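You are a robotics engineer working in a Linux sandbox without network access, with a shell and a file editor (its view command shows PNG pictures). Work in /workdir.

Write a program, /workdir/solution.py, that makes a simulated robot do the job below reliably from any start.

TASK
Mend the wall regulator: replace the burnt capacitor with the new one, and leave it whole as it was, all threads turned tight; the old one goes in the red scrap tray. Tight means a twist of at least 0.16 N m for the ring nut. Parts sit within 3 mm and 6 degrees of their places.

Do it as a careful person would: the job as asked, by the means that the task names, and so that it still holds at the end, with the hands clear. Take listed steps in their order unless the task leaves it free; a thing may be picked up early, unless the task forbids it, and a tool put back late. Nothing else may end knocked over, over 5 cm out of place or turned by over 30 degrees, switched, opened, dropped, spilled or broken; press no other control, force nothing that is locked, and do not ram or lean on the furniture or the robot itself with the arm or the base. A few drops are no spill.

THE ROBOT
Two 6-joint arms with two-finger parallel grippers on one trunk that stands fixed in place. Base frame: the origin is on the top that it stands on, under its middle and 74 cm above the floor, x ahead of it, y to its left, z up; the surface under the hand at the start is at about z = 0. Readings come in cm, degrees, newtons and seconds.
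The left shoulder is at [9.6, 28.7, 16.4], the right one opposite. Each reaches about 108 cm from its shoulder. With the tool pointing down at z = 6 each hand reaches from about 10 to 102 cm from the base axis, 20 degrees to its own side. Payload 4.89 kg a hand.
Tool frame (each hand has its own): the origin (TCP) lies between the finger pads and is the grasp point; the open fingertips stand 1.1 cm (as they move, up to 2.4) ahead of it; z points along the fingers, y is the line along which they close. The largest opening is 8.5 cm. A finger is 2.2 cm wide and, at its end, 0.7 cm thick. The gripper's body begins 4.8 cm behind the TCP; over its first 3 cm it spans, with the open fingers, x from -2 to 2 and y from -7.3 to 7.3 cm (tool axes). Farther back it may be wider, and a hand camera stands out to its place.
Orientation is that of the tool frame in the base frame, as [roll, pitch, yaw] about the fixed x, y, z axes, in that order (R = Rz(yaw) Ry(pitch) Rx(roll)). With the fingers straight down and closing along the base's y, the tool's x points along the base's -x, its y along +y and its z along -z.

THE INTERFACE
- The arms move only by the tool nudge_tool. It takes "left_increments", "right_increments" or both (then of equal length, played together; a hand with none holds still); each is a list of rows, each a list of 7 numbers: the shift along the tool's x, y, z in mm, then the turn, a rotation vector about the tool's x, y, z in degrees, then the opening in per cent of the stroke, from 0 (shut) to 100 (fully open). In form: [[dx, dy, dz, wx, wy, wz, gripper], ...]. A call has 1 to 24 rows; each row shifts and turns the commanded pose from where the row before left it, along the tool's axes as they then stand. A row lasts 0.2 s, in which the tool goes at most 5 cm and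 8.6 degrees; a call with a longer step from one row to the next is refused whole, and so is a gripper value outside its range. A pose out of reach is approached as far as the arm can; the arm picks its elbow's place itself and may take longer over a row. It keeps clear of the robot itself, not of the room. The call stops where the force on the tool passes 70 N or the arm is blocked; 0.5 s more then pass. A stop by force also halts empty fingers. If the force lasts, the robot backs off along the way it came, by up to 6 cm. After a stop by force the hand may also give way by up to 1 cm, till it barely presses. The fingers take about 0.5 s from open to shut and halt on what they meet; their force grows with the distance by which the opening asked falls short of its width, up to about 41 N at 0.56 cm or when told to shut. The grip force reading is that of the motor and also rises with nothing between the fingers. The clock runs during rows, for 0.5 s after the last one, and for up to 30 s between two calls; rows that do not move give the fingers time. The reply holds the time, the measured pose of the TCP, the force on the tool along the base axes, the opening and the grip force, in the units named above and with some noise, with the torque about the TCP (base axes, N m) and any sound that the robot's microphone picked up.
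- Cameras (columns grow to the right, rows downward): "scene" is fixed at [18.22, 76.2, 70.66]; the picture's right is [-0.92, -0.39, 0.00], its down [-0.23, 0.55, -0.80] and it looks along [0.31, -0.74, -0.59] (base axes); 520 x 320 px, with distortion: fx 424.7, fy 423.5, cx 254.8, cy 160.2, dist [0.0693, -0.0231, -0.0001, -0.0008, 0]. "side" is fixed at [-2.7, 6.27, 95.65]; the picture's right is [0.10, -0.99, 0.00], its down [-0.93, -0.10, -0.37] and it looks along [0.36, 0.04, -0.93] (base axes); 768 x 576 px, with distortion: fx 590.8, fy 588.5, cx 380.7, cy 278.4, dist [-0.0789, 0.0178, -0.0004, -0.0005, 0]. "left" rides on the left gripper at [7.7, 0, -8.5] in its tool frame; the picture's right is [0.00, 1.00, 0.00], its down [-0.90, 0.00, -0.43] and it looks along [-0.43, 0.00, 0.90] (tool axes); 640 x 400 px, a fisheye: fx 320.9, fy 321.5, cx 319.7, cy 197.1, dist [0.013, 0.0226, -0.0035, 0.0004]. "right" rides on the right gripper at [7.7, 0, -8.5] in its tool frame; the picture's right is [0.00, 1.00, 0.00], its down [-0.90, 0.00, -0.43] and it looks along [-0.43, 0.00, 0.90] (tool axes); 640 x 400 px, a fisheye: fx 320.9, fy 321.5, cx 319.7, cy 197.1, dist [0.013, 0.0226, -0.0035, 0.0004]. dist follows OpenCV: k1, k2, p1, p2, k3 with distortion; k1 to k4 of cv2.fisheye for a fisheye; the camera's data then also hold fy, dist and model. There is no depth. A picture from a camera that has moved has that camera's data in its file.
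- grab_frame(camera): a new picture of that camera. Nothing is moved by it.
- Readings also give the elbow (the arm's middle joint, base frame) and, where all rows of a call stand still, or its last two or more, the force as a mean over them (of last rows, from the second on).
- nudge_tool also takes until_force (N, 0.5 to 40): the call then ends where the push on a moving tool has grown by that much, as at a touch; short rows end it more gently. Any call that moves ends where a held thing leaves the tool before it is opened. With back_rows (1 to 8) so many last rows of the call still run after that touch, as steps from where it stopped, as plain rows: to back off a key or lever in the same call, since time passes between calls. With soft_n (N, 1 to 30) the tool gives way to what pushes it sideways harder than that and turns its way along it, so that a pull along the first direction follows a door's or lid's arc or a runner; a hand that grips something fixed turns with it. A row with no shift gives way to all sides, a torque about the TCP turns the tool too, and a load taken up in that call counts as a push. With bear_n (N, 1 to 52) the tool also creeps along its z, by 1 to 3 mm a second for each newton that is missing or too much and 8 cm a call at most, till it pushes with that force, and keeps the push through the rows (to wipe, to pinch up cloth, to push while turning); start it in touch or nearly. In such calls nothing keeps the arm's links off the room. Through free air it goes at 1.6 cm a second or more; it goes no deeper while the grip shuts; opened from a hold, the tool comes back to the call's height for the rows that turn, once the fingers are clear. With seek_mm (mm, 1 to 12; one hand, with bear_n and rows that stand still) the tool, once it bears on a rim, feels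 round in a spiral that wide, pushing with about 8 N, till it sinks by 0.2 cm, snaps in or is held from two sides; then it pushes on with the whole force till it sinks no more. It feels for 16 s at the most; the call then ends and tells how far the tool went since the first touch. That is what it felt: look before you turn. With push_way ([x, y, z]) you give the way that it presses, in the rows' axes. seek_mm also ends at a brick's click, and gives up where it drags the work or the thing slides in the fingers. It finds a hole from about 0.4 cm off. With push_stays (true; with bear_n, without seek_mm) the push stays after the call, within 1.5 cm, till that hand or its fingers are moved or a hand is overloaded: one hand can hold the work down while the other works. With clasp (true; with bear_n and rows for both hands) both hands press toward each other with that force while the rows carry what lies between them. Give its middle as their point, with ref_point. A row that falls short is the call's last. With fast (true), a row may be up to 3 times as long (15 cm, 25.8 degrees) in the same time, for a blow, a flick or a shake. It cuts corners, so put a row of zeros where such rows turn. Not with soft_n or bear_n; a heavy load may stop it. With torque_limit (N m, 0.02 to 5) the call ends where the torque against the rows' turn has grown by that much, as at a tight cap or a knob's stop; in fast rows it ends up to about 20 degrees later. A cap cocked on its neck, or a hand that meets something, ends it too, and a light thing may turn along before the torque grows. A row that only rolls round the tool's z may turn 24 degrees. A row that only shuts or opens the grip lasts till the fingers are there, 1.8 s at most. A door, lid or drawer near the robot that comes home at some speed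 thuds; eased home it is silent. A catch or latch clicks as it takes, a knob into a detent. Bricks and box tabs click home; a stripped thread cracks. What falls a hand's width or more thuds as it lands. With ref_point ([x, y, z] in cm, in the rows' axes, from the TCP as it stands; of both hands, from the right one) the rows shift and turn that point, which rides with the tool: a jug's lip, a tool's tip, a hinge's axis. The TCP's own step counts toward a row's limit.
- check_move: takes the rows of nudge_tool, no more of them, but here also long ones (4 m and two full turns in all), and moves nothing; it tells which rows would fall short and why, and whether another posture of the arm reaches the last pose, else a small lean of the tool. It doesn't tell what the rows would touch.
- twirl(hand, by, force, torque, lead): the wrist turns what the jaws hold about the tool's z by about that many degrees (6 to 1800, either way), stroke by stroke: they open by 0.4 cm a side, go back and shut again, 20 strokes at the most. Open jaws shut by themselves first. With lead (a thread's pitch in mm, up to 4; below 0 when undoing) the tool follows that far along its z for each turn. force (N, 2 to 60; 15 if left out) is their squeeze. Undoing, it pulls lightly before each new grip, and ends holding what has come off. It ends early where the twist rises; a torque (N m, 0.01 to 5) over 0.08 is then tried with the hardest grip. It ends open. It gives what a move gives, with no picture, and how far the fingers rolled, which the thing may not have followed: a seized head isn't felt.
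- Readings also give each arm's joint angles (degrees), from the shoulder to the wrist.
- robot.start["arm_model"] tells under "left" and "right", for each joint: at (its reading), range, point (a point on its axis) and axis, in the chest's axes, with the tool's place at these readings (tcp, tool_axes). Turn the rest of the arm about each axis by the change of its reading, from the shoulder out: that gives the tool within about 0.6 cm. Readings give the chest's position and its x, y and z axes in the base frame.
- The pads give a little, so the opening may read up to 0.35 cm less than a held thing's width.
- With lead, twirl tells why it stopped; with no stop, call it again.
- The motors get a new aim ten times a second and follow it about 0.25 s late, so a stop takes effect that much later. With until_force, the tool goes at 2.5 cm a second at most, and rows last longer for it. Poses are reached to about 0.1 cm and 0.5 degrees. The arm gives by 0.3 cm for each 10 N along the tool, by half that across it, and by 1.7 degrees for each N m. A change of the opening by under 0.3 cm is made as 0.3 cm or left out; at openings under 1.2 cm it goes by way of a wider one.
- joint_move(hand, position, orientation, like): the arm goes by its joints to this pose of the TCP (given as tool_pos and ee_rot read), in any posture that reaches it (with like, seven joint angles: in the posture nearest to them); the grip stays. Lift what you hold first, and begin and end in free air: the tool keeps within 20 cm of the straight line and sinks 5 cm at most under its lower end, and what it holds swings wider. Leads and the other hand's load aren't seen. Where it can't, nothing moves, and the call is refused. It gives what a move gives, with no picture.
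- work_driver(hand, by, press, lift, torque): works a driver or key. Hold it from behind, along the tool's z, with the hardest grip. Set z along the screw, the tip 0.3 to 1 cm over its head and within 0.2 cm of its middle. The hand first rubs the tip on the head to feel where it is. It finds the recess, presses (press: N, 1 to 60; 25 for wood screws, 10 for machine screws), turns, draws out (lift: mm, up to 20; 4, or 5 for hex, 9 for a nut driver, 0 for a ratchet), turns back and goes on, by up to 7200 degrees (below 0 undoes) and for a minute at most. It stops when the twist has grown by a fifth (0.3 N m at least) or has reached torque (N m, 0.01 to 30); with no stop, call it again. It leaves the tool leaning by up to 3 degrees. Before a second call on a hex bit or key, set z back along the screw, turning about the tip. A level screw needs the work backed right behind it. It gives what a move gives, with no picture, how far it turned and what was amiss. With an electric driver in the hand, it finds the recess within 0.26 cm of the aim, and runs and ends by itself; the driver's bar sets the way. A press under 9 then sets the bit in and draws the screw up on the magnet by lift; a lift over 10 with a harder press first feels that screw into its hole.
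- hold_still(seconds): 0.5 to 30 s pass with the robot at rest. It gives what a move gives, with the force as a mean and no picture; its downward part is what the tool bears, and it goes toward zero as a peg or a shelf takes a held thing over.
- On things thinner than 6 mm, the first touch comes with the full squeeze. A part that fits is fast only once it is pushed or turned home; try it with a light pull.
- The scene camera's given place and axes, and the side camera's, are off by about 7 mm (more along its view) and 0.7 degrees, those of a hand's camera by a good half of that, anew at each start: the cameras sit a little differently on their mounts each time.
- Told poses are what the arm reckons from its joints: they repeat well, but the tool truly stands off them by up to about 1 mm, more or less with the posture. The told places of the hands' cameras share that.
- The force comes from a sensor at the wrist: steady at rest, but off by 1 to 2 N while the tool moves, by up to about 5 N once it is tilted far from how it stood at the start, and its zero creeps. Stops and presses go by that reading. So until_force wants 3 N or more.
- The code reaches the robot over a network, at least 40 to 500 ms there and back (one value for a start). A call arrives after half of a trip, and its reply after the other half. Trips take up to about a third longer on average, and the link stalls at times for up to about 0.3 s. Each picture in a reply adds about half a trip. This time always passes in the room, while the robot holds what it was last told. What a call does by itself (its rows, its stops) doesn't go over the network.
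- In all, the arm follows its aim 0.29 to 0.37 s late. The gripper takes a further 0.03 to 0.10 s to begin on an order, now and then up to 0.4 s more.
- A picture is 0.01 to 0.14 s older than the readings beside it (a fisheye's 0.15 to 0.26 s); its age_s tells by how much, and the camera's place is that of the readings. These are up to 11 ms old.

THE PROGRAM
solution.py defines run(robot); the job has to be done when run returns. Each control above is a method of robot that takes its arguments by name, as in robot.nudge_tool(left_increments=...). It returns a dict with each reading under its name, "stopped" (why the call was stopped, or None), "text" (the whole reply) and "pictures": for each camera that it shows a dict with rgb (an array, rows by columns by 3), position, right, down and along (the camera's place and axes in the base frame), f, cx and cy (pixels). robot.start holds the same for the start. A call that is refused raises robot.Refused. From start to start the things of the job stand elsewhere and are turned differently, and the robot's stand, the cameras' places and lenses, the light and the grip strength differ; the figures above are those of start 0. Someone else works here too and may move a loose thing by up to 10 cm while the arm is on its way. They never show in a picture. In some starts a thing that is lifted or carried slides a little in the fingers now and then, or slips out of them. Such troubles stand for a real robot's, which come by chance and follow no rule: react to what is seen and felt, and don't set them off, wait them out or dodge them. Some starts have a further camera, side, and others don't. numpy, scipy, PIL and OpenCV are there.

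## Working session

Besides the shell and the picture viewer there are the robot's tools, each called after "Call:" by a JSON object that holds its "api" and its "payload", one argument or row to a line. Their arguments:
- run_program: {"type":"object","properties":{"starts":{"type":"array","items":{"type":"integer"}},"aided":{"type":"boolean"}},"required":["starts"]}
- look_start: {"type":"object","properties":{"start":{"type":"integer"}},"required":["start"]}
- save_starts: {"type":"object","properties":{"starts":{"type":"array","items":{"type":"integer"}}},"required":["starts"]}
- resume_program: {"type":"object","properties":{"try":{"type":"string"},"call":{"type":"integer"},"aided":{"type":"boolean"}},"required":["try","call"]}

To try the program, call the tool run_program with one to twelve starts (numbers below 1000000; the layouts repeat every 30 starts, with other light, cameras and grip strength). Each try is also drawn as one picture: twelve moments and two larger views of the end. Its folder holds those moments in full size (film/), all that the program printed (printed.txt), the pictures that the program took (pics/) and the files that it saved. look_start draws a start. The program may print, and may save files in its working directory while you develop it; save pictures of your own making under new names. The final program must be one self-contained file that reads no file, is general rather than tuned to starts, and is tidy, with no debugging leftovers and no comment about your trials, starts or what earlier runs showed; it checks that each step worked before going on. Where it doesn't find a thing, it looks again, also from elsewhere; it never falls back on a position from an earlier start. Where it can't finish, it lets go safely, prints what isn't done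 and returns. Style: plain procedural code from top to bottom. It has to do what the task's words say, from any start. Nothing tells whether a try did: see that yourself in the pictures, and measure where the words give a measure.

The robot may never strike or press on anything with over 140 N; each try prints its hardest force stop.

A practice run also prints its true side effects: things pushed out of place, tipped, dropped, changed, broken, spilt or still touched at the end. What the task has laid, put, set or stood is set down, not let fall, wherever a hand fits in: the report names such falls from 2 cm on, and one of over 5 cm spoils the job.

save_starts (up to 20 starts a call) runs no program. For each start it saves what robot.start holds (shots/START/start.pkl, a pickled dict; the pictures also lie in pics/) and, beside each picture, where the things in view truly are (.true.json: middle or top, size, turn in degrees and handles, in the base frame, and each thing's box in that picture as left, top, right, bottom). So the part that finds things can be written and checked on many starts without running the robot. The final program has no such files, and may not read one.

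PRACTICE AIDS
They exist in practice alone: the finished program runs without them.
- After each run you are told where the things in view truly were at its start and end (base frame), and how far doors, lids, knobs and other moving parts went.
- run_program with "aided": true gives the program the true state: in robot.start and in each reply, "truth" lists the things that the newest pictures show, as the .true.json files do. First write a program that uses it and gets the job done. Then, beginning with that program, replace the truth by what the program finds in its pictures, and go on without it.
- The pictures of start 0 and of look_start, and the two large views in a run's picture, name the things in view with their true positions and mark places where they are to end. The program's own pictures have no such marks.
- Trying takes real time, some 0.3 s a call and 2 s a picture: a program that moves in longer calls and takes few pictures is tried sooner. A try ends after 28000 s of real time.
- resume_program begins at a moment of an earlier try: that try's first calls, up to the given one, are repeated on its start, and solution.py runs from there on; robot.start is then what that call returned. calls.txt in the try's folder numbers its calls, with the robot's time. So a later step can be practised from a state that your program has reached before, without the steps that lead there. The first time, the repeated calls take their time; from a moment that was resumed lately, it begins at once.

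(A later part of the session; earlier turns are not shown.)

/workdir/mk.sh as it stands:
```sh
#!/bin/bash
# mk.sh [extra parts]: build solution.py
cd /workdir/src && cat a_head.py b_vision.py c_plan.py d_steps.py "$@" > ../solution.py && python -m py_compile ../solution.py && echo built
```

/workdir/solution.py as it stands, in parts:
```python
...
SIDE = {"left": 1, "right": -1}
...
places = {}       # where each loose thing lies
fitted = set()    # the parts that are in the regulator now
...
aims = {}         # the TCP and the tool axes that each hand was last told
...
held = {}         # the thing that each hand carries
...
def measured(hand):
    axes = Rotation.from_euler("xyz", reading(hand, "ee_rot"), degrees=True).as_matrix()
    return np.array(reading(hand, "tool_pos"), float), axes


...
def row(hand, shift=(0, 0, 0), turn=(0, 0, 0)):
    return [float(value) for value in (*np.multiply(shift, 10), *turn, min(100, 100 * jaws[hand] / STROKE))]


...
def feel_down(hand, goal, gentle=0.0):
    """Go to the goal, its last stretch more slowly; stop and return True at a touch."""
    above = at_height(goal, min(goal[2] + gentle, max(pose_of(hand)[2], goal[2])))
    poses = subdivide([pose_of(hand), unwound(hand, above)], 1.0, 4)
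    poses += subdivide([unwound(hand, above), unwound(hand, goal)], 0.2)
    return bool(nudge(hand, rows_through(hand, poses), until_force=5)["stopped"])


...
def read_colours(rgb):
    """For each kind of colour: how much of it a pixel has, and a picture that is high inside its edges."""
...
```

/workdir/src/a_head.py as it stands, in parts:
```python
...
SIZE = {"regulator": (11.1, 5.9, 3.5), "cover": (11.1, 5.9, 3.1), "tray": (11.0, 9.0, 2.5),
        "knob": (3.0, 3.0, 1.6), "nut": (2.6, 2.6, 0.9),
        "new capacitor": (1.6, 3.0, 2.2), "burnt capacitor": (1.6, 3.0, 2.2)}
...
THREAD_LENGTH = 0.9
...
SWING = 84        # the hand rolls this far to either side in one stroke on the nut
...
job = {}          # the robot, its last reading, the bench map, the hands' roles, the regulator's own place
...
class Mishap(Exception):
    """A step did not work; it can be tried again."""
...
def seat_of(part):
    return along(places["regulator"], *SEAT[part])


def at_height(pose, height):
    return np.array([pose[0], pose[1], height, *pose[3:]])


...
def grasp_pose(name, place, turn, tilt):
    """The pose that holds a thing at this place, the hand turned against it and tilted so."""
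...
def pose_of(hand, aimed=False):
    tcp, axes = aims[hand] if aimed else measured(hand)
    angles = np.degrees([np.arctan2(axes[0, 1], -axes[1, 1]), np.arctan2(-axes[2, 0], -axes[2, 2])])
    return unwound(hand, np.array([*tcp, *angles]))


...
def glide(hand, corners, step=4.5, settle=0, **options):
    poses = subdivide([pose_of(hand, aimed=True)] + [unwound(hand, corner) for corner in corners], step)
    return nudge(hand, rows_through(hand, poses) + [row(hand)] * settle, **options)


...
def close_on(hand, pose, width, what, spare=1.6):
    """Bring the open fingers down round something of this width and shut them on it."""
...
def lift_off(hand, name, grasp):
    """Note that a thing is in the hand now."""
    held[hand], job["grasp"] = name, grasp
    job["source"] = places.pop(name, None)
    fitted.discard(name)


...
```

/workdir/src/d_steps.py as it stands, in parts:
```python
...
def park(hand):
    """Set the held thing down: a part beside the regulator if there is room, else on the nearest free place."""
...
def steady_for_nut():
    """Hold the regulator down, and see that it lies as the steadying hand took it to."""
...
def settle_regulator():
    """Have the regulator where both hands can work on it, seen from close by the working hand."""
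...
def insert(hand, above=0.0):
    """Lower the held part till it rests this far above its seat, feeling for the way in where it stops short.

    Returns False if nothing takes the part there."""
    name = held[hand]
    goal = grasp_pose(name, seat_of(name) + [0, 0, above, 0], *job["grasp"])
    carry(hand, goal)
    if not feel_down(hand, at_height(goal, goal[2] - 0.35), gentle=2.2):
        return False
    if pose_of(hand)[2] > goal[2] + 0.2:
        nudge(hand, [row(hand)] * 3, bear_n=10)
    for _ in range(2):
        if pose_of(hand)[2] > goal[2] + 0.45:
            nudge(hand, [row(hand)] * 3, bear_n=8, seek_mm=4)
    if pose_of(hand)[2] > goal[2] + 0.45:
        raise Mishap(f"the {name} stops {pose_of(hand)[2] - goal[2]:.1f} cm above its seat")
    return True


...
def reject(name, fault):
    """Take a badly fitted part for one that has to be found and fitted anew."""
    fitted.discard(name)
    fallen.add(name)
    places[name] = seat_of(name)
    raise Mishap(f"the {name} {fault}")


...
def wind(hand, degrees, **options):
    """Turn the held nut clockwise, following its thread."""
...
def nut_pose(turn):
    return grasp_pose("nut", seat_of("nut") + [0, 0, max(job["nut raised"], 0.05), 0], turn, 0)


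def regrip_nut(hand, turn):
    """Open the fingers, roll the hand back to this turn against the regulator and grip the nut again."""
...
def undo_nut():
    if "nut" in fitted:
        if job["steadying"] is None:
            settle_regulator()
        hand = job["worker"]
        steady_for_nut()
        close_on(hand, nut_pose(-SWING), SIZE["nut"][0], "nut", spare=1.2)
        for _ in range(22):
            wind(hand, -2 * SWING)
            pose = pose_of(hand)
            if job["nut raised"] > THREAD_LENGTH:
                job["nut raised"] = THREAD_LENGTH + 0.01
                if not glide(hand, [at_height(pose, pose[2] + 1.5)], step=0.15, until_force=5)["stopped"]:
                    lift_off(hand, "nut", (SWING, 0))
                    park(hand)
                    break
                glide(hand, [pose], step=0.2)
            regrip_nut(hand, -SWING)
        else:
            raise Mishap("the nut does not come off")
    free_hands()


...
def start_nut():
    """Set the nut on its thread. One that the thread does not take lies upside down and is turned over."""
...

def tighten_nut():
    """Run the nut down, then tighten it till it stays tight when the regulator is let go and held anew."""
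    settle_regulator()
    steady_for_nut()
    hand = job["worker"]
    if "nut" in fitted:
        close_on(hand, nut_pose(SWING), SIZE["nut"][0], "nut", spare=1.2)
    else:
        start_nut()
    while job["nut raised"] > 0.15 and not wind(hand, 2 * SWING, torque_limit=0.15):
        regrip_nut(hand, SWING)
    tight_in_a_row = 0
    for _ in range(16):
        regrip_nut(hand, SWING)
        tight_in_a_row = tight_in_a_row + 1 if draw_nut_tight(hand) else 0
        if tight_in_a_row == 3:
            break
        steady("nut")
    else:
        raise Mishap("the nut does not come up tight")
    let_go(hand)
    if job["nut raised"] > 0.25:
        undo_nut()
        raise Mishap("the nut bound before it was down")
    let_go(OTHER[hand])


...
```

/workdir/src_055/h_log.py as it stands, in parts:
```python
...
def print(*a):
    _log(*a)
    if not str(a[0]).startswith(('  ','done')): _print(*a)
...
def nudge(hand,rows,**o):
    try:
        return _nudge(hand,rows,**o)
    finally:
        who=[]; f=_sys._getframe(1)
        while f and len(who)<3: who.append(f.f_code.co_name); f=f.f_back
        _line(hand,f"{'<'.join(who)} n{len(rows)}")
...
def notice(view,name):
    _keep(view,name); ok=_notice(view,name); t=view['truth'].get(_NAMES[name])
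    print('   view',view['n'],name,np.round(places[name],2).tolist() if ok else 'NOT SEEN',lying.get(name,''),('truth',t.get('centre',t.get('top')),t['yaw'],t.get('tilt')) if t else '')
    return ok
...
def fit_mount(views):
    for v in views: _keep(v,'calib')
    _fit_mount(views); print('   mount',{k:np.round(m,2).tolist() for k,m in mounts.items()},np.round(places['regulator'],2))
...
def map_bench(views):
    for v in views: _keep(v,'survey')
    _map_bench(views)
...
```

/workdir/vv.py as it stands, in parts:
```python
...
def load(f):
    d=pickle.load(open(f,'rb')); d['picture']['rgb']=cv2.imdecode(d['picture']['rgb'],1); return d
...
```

View /workdir/v/t.png

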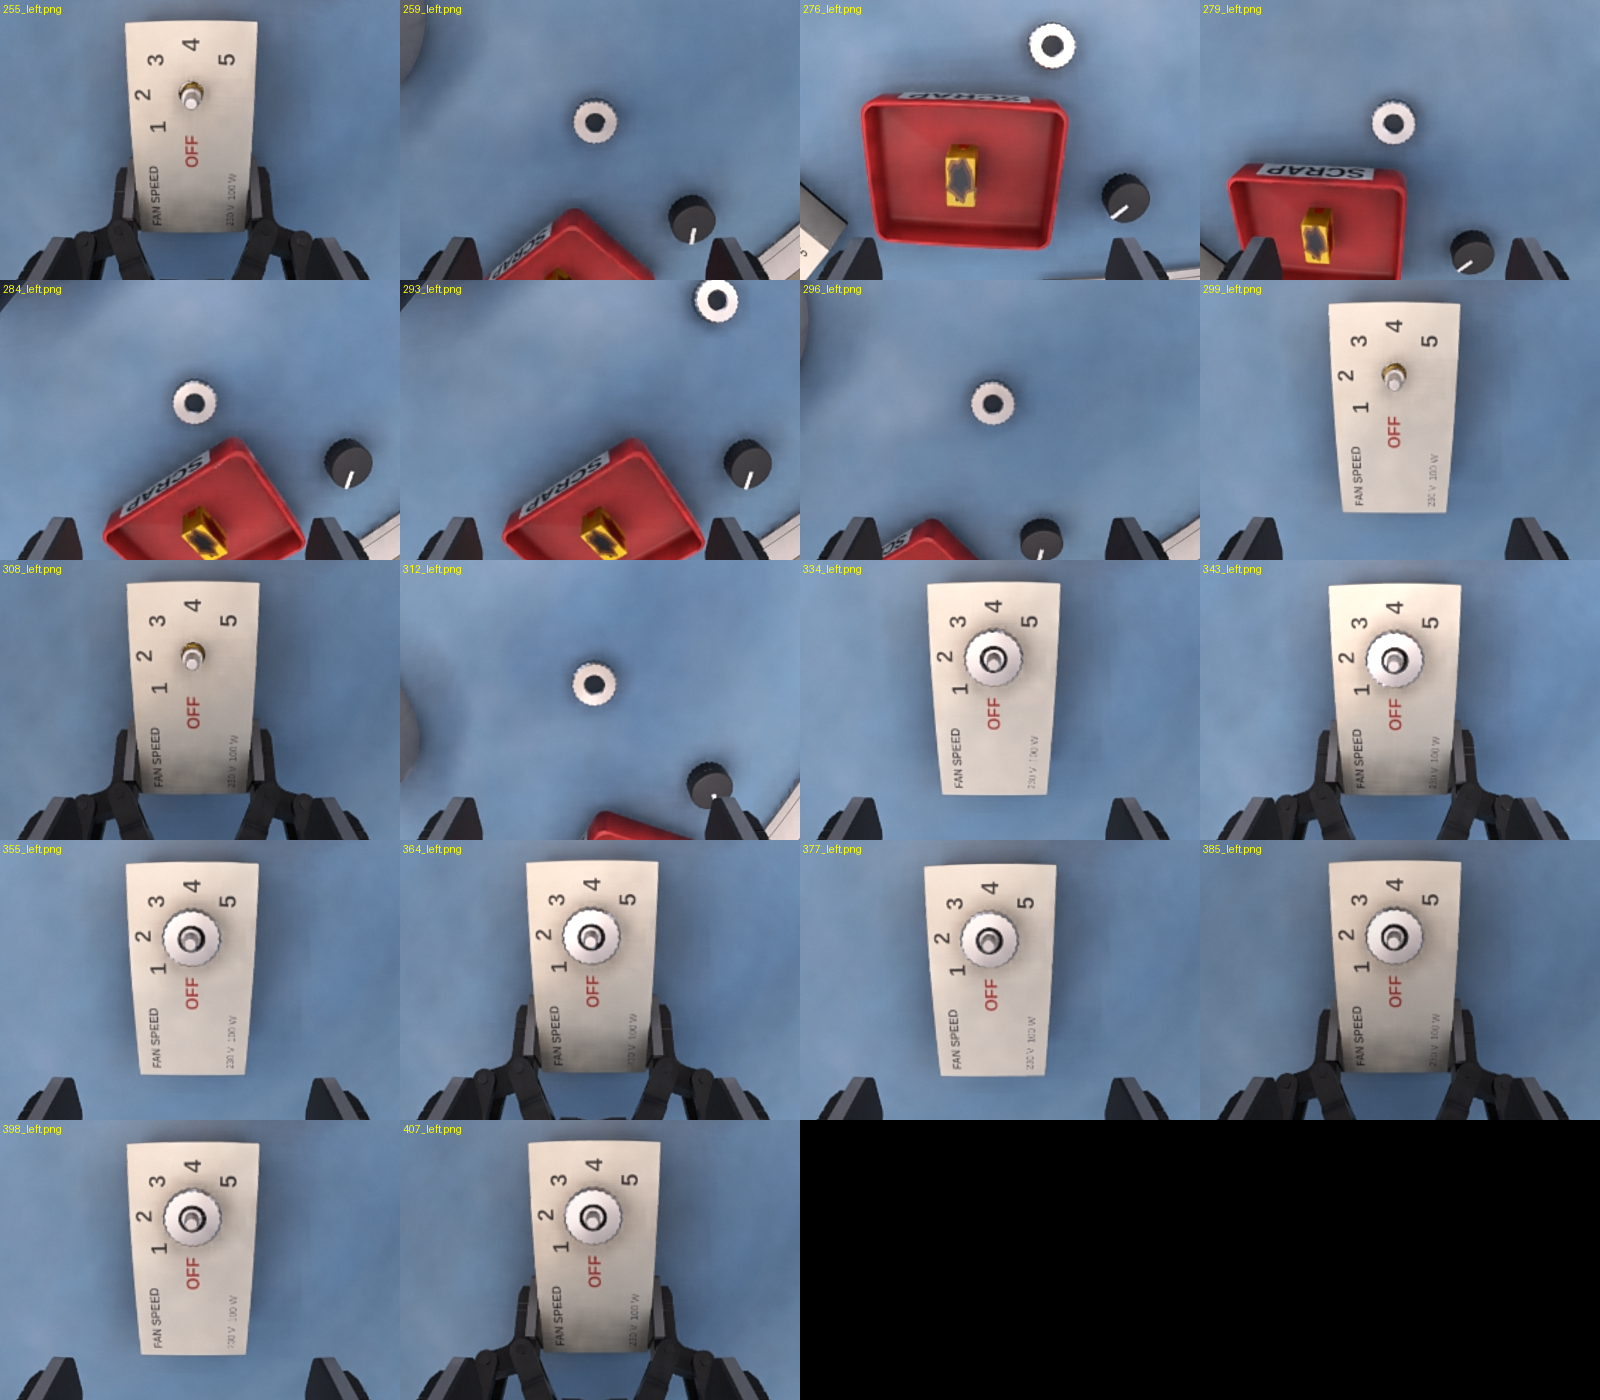

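```bash
cd /workdir && cat res.py && cat src/h_log.py && cat src/x_top.py && cat runs/061_start243/pics/312_left.json && sed -n 1,60p runs/061_start243/calls.txt | tr '\n' ';'
```

```text
# res.py RUN STEP: append a resume state to solution.py and tell the call number
import sys,pickle,base64,zlib,re
run,k=sys.argv[1],int(sys.argv[2]); raw=open(f'runs/{run}/state{k:02d}.pkl','rb').read(); t=pickle.loads(raw)['t']
open('solution.py','a').write(f"\nimport base64,zlib\n_RESUME=_pickle.loads(zlib.decompress(base64.b64decode({base64.b64encode(zlib.compress(raw))!r})))\n")
print('time',t); print(''.join(l[:110].rstrip()+'\n' for l in open(f'runs/{run}/calls.txt') if any(abs(float(x)-t)<1.3 for x in re.findall(r'([\d.]+) s',l[:60])[:1])))

# ================================================================ harness: log
import time as _time, pickle as _pickle, sys as _sys
_T0=_time.time(); _H={'n':0}
_print=print
def _log(*a):
    with open('log.txt','a') as f: _print(*a,file=f)
def print(*a):
    _log(*a)
    if not str(a[0]).startswith(('  ','done')): _print(*a)
_NAMES={"regulator":"regulator base","cover":"regulator cover","tray":"red scrap tray","knob":"speed knob","nut":"ring nut","new capacitor":"new capacitor","burnt capacitor":"burnt capacitor"}
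def _line(hand,what):
    r=job['reading']
    extra=[l[:170] for l in r['text'].split('\n') if not l.startswith(('left_','right_','chest','time_s','left joints allow','right joints allow','stopped in row','stops so far'))]
    print(f"      t{r['time_s']:.0f} {hand[0]} {what}",np.round(pose_of(hand),2).tolist(),'F',reading(hand,'force'),'Tz',reading(hand,'wrist_torque')[2],'w',reading(hand,'gripper_width'),reading(hand,'grip_force'),'STOP '+r['stopped'][:90] if r['stopped'] else '',extra or '')
_nudge=nudge
def nudge(hand,rows,**o):
    try:
        return _nudge(hand,rows,**o)
    finally:
        who=[]; f=_sys._getframe(1)
        while f and len(who)<3: who.append(f.f_code.co_name); f=f.f_back
        _line(hand,f"{'<'.join(who)} n{len(rows)}")
_tight=draw_nut_tight
def draw_nut_tight(hand):
    try: return _tight(hand)
    finally: _line(hand,f"twirl rolled {job['reading'].get('fingers rolled')} raised {job['nut raised']:.2f}")
def take_view(hand):
    r=job["robot"].grab_frame(camera=hand); _H['n']+=1; p=r["pictures"][hand]
    return {"hand":hand,"picture":p,"truth":{t['name']:t for t in r.get('truth') or []},'n':_H['n'],**read_colours(p['rgb'])}
def _keep(view,name):
    p=dict(view['picture']); p['rgb']=cv2.imencode('.png',p['rgb'])[1]
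    _pickle.dump(dict(hand=view['hand'],picture=p,truth=view['truth'],name=name,fitted=set(fitted),places=dict(places),fallen=set(fallen),lying=dict(lying),mounts=dict(mounts),steadying=job['steadying']),open(f"view{view['n']:03d}.pkl",'wb'))
_notice=notice
def notice(view,name):
    _keep(view,name); ok=_notice(view,name); t=view['truth'].get(_NAMES[name])
    print('   view',view['n'],name,np.round(places[name],2).tolist() if ok else 'NOT SEEN',lying.get(name,''),('truth',t.get('centre',t.get('top')),t['yaw'],t.get('tilt')) if t else '')
    return ok
_skew=knob_skew
def knob_skew(view):
    a=_skew(view); print('   skew',a); return a
_fit_mount=fit_mount
def fit_mount(views):
    for v in views: _keep(v,'calib')
    _fit_mount(views); print('   mount',{k:np.round(m,2).tolist() for k,m in mounts.items()},np.round(places['regulator'],2))
_map_bench=map_bench
def map_bench(views):
    for v in views: _keep(v,'survey')
    _map_bench(views)
_attempt=attempt
_STATE=dict(places=places,fitted=fitted,fallen=fallen,lying=lying,aims=aims,jaws=jaws,held=held,mounts=mounts)
_RESUME=None
def attempt(title,step):
    _H['k']=_H.get('k',0)+1
    if _RESUME and _H['k']<=_RESUME['k']:
        if _H['k']==_RESUME['k']:
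            job.update(_RESUME['job'])
            for k,v in _STATE.items(): v.clear(); v.update(_RESUME[k])
            job['reading']=job['robot'].hold_still(seconds=0.5)
        return True
    if _H['k']>_H.get('last',99): return True
    ok=_attempt(title,step)
    j={k:v for k,v in job.items() if k not in('robot','reading')}; j['tall']=j['tall'].astype(np.float16)
    _pickle.dump(dict(_STATE,job=j,k=_H['k'],t=job['reading']['time_s']),open(f"state{_H['k']:02d}.pkl",'wb'))
    return ok
_run=run
def run(robot):
    try: _run(robot)
    finally: print('real seconds',round(_time.time()-_T0),'cpu',round(_time.process_time()))

# ================================================================ harness: stand the nut on the cover and take pictures
_put_right=put_right
def put_right(name):
    if 'top' not in _H:
        _H['top']=1
        for k,(d,side,turn) in enumerate(_SPOTS):
            if k==0: look('right','nut',304)
            R=places['regulator']
            spot=along(R,d,3.5)+[*turned([0,side],R[3]),0,turn]
            p=plan_grasp('nut',places['nut'],[spot,spot+[0,0,0,180]],['right'],(0,20,-20))
            take('right','nut',places['nut'],p[1]); set_down('right',p[2])
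            places["nut"]=np.array([*pose_of("right")[:2]+[-1.5,1],0,0.]); lying.clear()
            for t,h in ():
                v=view_from('right',viewpoints('right',spot,R[3]+t,(h,h+6)))
                if v: _keep(v,'nut'); print('   kept',v['n'],v['truth'].get('ring nut'))
        if _STOP: raise SystemExit
    _put_right(name)
    raise SystemExit
{"position": [12.81, 13.83, 19.07], "right": [0.9262, 0.377, 0.0008], "down": [0.3408, -0.8381, 0.4261], "along": [0.1613, -0.3944, -0.9046], "f": 320.9, "cx": 319.7, "cy": 197.1, "fy": 321.5, "dist": [0.013, 0.0226, -0.0035, 0.0004], "model": "fisheye", "age_s": 0.24}1 3.2 s nudge_tool;2 6.1 s nudge_tool;3 6.3 s check_move;4 8.8 s nudge_tool;5 9.0 s grab_frame;6 11.2 s nudge_tool;7 11.4 s check_move;8 14.1 s nudge_tool;9 14.2 s grab_frame;10 20.2 s check_move;11 20.4 s check_move;12 23.4 s nudge_tool;13 23.6 s grab_frame;14 29.0 s check_move;15 30.3 s nudge_tool;16 34.0 s nudge_tool;17 36.2 s nudge_tool;18 36.6 s check_move;19 39.2 s nudge_tool;20 44.9 s nudge_tool;21 49.3 s nudge_tool;22 53.1 s nudge_tool;23 54.4 s nudge_tool;24 56.0 s nudge_tool;25 59.0 s nudge_tool;26 59.2 s check_move;27 64.9 s nudge_tool;28 65.0 s grab_frame;29 65.8 s check_move;30 69.9 s nudge_tool;31 70.1 s grab_frame;32 70.4 s check_move;33 73.3 s nudge_tool;34 73.5 s grab_frame;35 73.8 s check_move;36 77.7 s nudge_tool;37 77.8 s grab_frame;38 78.2 s check_move;39 81.0 s nudge_tool;40 81.2 s grab_frame;41 81.7 s check_move;42 85.7 s nudge_tool;43 85.9 s grab_frame;44 91.8 s nudge_tool;45 96.5 s nudge_tool;46 100.6 s nudge_tool;47 102.6 s nudge_tool;48 106.5 s nudge_tool;49 108.6 s nudge_tool;50 109.9 s nudge_tool;51 114.0 s nudge_tool;52 114.6 s check_move;53 115.8 s nudge_tool;54 120.0 s nudge_tool;55 123.7 s nudge_tool;56 125.0 s nudge_tool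;57 126.7 s nudge_tool;58 128.0 s nudge_tool;59 130.8 s nudge_tool;60 132.8 s nudge_tool;
```

```bash
cd /workdir && grep -h -e 'insert<start_nut' runs/0[45]*/log.txt runs/060*/log.txt | awk '{print $3,$4,$7,$8,$9, $0 ~ /STOP/ ? "STOP":""}' | awk '{print $1,$3,$6}' | sort | uniq -c | sort -k2,2 -k3,3n | head -70; grep -h -B2 -A6 'does not take' runs/060*/log.txt | cut -c1-200 | head -40
```

```text
      1 feel_down<insert<start_nut 6.7, 
      1 feel_down<insert<start_nut 6.93, STOP
      2 feel_down<insert<start_nut 7.02, STOP
      3 feel_down<insert<start_nut 7.03, STOP
      5 feel_down<insert<start_nut 7.04, STOP
      3 feel_down<insert<start_nut 7.05, STOP
      2 feel_down<insert<start_nut 7.06, STOP
      2 feel_down<insert<start_nut 7.07, STOP
      1 feel_down<insert<start_nut 7.08, STOP
      3 feel_down<insert<start_nut 7.09, STOP
      2 feel_down<insert<start_nut 7.1, STOP
      1 feel_down<insert<start_nut 7.11, STOP
      4 feel_down<insert<start_nut 7.12, STOP
      1 feel_down<insert<start_nut 7.16, STOP
      2 feel_down<insert<start_nut 7.2, STOP
      1 feel_down<insert<start_nut 7.21, STOP
      1 feel_down<insert<start_nut 7.22, STOP
      1 feel_down<insert<start_nut 7.27, STOP
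      1 insert<start_nut<tighten_nut 7.21, 
      t650 r set_jaws<roll_over<start_nut n1 [24.53, -0.21, 2.58, 268.99, 35.0] F [2.1, 0.9, 1.1] Tz 0.18 w 3.77 0.0  
      t652 r glide<let_go<roll_over n4 [24.48, -0.21, 10.53, 268.97, 35.2] F [1.8, 1.7, 0.2] Tz 0.16 w 3.77 0.1  
tighten the ring nut: the thread does not take the nut
      t655 r glide<view_from<look n8 [24.51, 3.46, 10.5, 268.9, 0.3] F [0.4, 0.3, 0.3] Tz 0.0 w 8.51 0.1  
   view 35 nut [24.64, 0.86, 0.0, -90.8]  
      t660 r glide<view_from<look n9 [35.72, 27.67, 10.41, 269.3, -0.0] F [0.8, 0.0, 0.6] Tz -0.02 w 8.51 0.0  
   view 36 regulator [35.71, 25.18, 0.0, -90.63]  
      t665 r glide<rest<make_way_for n16 [46.08, -28.53, 46.11, 180.2, 0.1] F [1.3, 0.8, 0.3] Tz -0.02 w 8.51 0.0  
      t669 l glide<travel<close_on n14 [35.75, 28.77, 10.36, 89.46, 38.3] F [-0.7, 0.3, -0.2] Tz 0.1 w 7.47 0.0  
```

```bash
cd /workdir && rm -rf src_061 && cp -r src src_061 && python - <<'E'
p='src/d_steps.py'; s=open(p).read()
s=s.replace('''        raise Mishap(f"the {name} stops {pose_of(hand)[2] - goal[2]:.1f} cm above its seat")
    return True
''','''        raise Mishap(f"the {name} stops {pose_of(hand)[2] - goal[2]:.1f} cm above its seat")
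    return pose_of(hand)[2] > goal[2] - 0.45
''')
s=s.replace('''def draw_nut_tight(hand):''','''def lift_nut_off(hand):
    """Pull lightly on the gripped nut, and put it aside if it comes. Returns whether it did."""
    pose = pose_of(hand)
    if glide(hand, [at_height(pose, pose[2] + 1.5)], step=0.15, until_force=5)["stopped"]:
        glide(hand, [pose], step=0.2)
        return False
    lift_off(hand, "nut", (SWING, 0))
    park(hand)
    return True


def draw_nut_tight(hand):''')
s=s.replace('''            wind(hand, -2 * SWING)
            pose = pose_of(hand)
            if job["nut raised"] > THREAD_LENGTH:
                job["nut raised"] = THREAD_LENGTH + 0.01
                if not glide(hand, [at_height(pose, pose[2] + 1.5)], step=0.15, until_force=5)["stopped"]:
                    lift_off(hand, "nut", (SWING, 0))
                    park(hand)
                    break
                glide(hand, [pose], step=0.2)
            regrip_nut(hand, -SWING)
''','''            wind(hand, -2 * SWING)
            if job["nut raised"] > THREAD_LENGTH:
                job["nut raised"] = THREAD_LENGTH + 0.01
                if lift_nut_off(hand):
                    break
            regrip_nut(hand, -SWING)
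''')
s=s.replace('''def tighten_nut():
    """Run the nut down, then tighten it till it stays tight when the regulator is let go and held anew."""
    settle_regulator()
    steady_for_nut()
    hand = job["worker"]
    if "nut" in fitted:
        close_on(hand, nut_pose(SWING), SIZE["nut"][0], "nut", spare=1.2)
    else:
        start_nut()
''','''def resume_nut():
    """Grip a nut that is on the shaft, at whatever height. One that its thread does not hold is taken off."""
    hand = job["worker"]
    try:
        close_on(hand, grasp_pose("nut", seat_of("nut"), SWING, 0), SIZE["nut"][0], "nut", spare=1.2)
    except Mishap:
        reject("nut", "is not on its thread")
    if not lift_nut_off(hand):
        regrip_nut(hand, SWING)


def tighten_nut():
    """Run the nut down, then tighten it till it stays tight when the regulator is let go and held anew."""
    settle_regulator()
    steady_for_nut()
    hand = job["worker"]
    if "nut" in fitted:
        resume_nut()
    if "nut" not in fitted:
        start_nut()
''')
open(p,'w').write(s)
E
diff src_061/d_steps.py src/d_steps.py; grep -n "caught on its thread" -B3 -A6 src/d_steps.py; grep -h -e 'glide<undo_nut' runs/060*/log.txt | cut -c1-170 | head -20
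```

```text
236c236
<     return True
---
>     return pose_of(hand)[2] > goal[2] - 0.45
297a298,308
> def lift_nut_off(hand):
>     """Pull lightly on the gripped nut, and put it aside if it comes. Returns whether it did."""
>     pose = pose_of(hand)
>     if glide(hand, [at_height(pose, pose[2] + 1.5)], step=0.15, until_force=5)["stopped"]:
>         glide(hand, [pose], step=0.2)
>         return False
>     lift_off(hand, "nut", (SWING, 0))
>     park(hand)
>     return True
> 
> 
331d341
<             pose = pose_of(hand)
334,336c344
<                 if not glide(hand, [at_height(pose, pose[2] + 1.5)], step=0.15, until_force=5)["stopped"]:
<                     lift_off(hand, "nut", (SWING, 0))
<                     park(hand)
---
>                 if lift_nut_off(hand):
338d345
<                 glide(hand, [pose], step=0.2)
414a422,432
> def resume_nut():
>     """Grip a nut that is on the shaft, at whatever height. One that its thread does not hold is taken off."""
>     hand = job["worker"]
>     try:
>         close_on(hand, grasp_pose("nut", seat_of("nut"), SWING, 0), SIZE["nut"][0], "nut", spare=1.2)
>     except Mishap:
>         reject("nut", "is not on its thread")
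>     if not lift_nut_off(hand):
>         regrip_nut(hand, SWING)
> 
> 
421,422c439,440
<         close_on(hand, nut_pose(SWING), SIZE["nut"][0], "nut", spare=1.2)
<     else:
---
>         resume_nut()
>     if "nut" not in fitted:
137-    for _ in range(7):
138-        look(hand, name, pose_of(hand)[3])
139-        place = places[name]
140:        if name == "nut" and np.linalg.norm((place - seat_of(name))[:2]) < 1:      # it has caught on its thread
141-            del places[name]
142-            fitted.add(name)
143-            job["nut raised"] = THREAD_LENGTH
144-            return fallen.discard(name)
145-        make_room_round(name)
146-        if name in lying and lying[name] != ASKEW and name != "burnt capacitor":
      t198 r glide<undo_nut<attempt n10 [18.92, 6.03, 8.61, 324.8, -0.0] F [0.4, -0.1, -0.8] Tz 0.0 w 2.61 40.8  ['head pan, tilt: [17.6, 60.7]']
      t234 r glide<undo_nut<attempt n10 [15.91, -7.2, 8.58, 323.8, 0.1] F [0.4, -0.2, -0.7] Tz 0.0 w 2.6 48.6  
      t212 r glide<undo_nut<attempt n11 [18.17, 9.59, 8.64, 306.5, 0.1] F [0.0, -0.2, 0.2] Tz -0.02 w 2.6 42.6  
      t195 r glide<undo_nut<attempt n10 [16.49, -4.02, 8.51, 339.0, 0.1] F [0.2, -0.5, 0.1] Tz -0.03 w 2.59 41.6  
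      t213 r glide<undo_nut<attempt n11 [35.09, 22.93, 8.57, 353.4, 0.1] F [0.9, 0.4, -0.2] Tz -0.02 w 2.59 42.6  
      t214 r glide<undo_nut<attempt n11 [31.71, 21.25, 8.63, 340.0, -0.1] F [-0.4, -0.5, -0.7] Tz -0.01 w 2.59 42.8  
```

```bash
cd /workdir && ./mk.sh && cat > mkstate.py <<'E'
# mkstate.py: rebuild the program's state for 061_start243 at call 276 from its saved pictures
import json,pickle,zlib,base64,numpy as np
from PIL import Image
import solution as S
D='runs/061_start243/pics/'
def V(n):
    p=json.load(open(D+n+'.json')); p['rgb']=np.array(Image.open(D+n+'.png').convert('RGB'))
    for k in('position','right','down','along'): p[k]=np.array(p[k])
    return {'hand':n.split('_')[1],'picture':p,**S.read_colours(p['rgb'])}
S.job.update(steadying=None,worker='left',snapped=False); S.job['nut raised']=0.
S.fitted.update(("knob","nut","cover","burnt capacitor"))
vs=[V('006_left'),V('011_right')]
for n in("regulator","tray","new capacitor"):
    for v in vs:
        if n not in S.places: S.notice(v,n)
S.map_bench(vs); print(S.places)
S.notice(V('016_right'),'regulator'); S.job['home']=S.places['regulator'].copy()
S.places['regulator']=np.array([29.4,-19.5,0,136.])
cal=[V(n+'_left') for n in('037','041','044','048','051')]
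S.notice(cal[0],'regulator'); S.fit_mount(cal); print(S.mounts,S.places['regulator'])
del S.places['new capacitor']; S.fitted.clear(); S.fitted.update(('cover','new capacitor'))
S.notice(V('308_left'),'regulator'); S.job['site']=S.places['regulator'].copy()
v=V('276_left')
S.places['knob']=np.array([24.6,5.4,0,135.]); S.places['burnt capacitor']=np.array([22.7,-5,0.4,88.])
S.places['nut']=np.array([15,8,0,0.]); S.notice(V('312_left'),'nut'); print(S.places)
S.job['source']=S.places.pop('nut'); S.job['grasp']=(S.SWING,0); S.job['steadying']='right'; S.job['nut raised']=0.91
S.job['tall']=S.job['tall'].astype(np.float16)
st=dict(job=S.job,places=S.places,fitted=S.fitted,fallen=set(),lying={},aims={},jaws=dict(left=0,right=0),held=dict(left='nut'),mounts=S.mounts,k=7)
open('src/x_243.py','w').write(f'''
import base64,zlib
_RESUME=_pickle.loads(zlib.decompress(base64.b64decode({base64.b64encode(zlib.compress(pickle.dumps(st)))!r})))
_tn=tighten_nut
def tighten_nut():
    if 'old' not in _H:
        _H['old']=1
        aims.update({{h:measured(h) for h in SIDE}}); hand='left'
        goal=grasp_pose('nut',seat_of('nut')+[0,0,THREAD_LENGTH,0],SWING,0); print('   goal',goal,pose_of(hand))
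        feel_down(hand,at_height(goal,goal[2]-0.35),gentle=2.2)
        if pose_of(hand)[2]>goal[2]+0.2: nudge(hand,[row(hand)]*3,bear_n=10)
        fitted.add(held.pop(hand)); job['nut raised']=THREAD_LENGTH
        wind(hand,2*SWING,torque_limit=0.15); regrip_nut(hand,SWING)
        raise Mishap('the nut was still there')
    _tn()
''')
E
python mkstate.py && ./mk.sh h_log.py x_243.py
```

```text
built
{'regulator': array([  14.35545804,   10.16340735,    0.        , -158.87540072]), 'tray': array([22.42996962, -6.12109575,  0.        , 87.59139815]), 'new capacitor': array([ 9.46274974, 18.08827925,  0.        , 75.97953761])}
{'left': array([ 0.17176946, -0.24965292,  0.80347182, -0.60230313,  0.39429935,
        0.05975571])} [ 28.91224458 -19.81864519   0.         134.87940187]
{'regulator': array([ 29.10906747, -19.77380871,   0.        , 134.83737314]), 'tray': array([22.42996962, -6.12109575,  0.        , 87.59139815]), 'knob': array([ 24.6,   5.4,   0. , 135. ]), 'burnt capacitor': array([22.7, -5. ,  0.4, 88. ]), 'nut': array([14.7548582,  8.9822957,  0.       ,  0.       ])}
built
```

Call:
{"api": "resume_program", "payload": {
  "try": "061_start243",
  "call": 276
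}}

```text
start 243: the program ran to its end; ended at 1058 s after 205 calls; force stops 0; side effects: none; picture: runs/062_start243/film.png
truly, at the start (base frame, cm): regulator base middle [14.8, 10.7, 2.8], turned -159.0 degrees; new capacitor middle [10.0, 18.5, 1.1], turned 75.0 degrees; regulator cover middle [14.8, 10.7, 1.9], turned -159.0 degrees; ring nut middle [12.7, 10.0, 3.9], turned -159.0 degrees; speed knob middle [12.7, 10.0, 5.4], turned -159.0 degrees; red scrap tray top [22.7, -5.0, 0.4], turned -92.0 degrees; regulator leaflet middle [41.3, 21.7, 13.3], turned -89.0 degrees; scrap tray middle [22.7, -5.0, 1.3], turned -92.0 degrees
truly, at the end (base frame, cm): regulator base middle [15.0, 10.6, 2.8], turned -159.0 degrees; new capacitor middle [17.1, 11.4, 1.9], turned -159.0 degrees; regulator cover middle [15.0, 10.6, 1.9], turned -159.0 degrees; ring nut middle [13.0, 9.8, 3.9], turned -81.0 degrees; speed knob middle [13.0, 9.8, 5.4], turned -159.0 degrees; burnt capacitor middle [22.7, -5.0, 1.5], turned 88.0 degrees; red scrap tray top [22.7, -5.0, 0.4], turned -93.0 degrees; regulator leaflet middle [41.3, 21.7, 13.3], turned -89.0 degrees
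tighten the ring nut: the fingers lost the nut
tighten the ring nut: the thread does not take the nut
real seconds 1364 cpu 11
```

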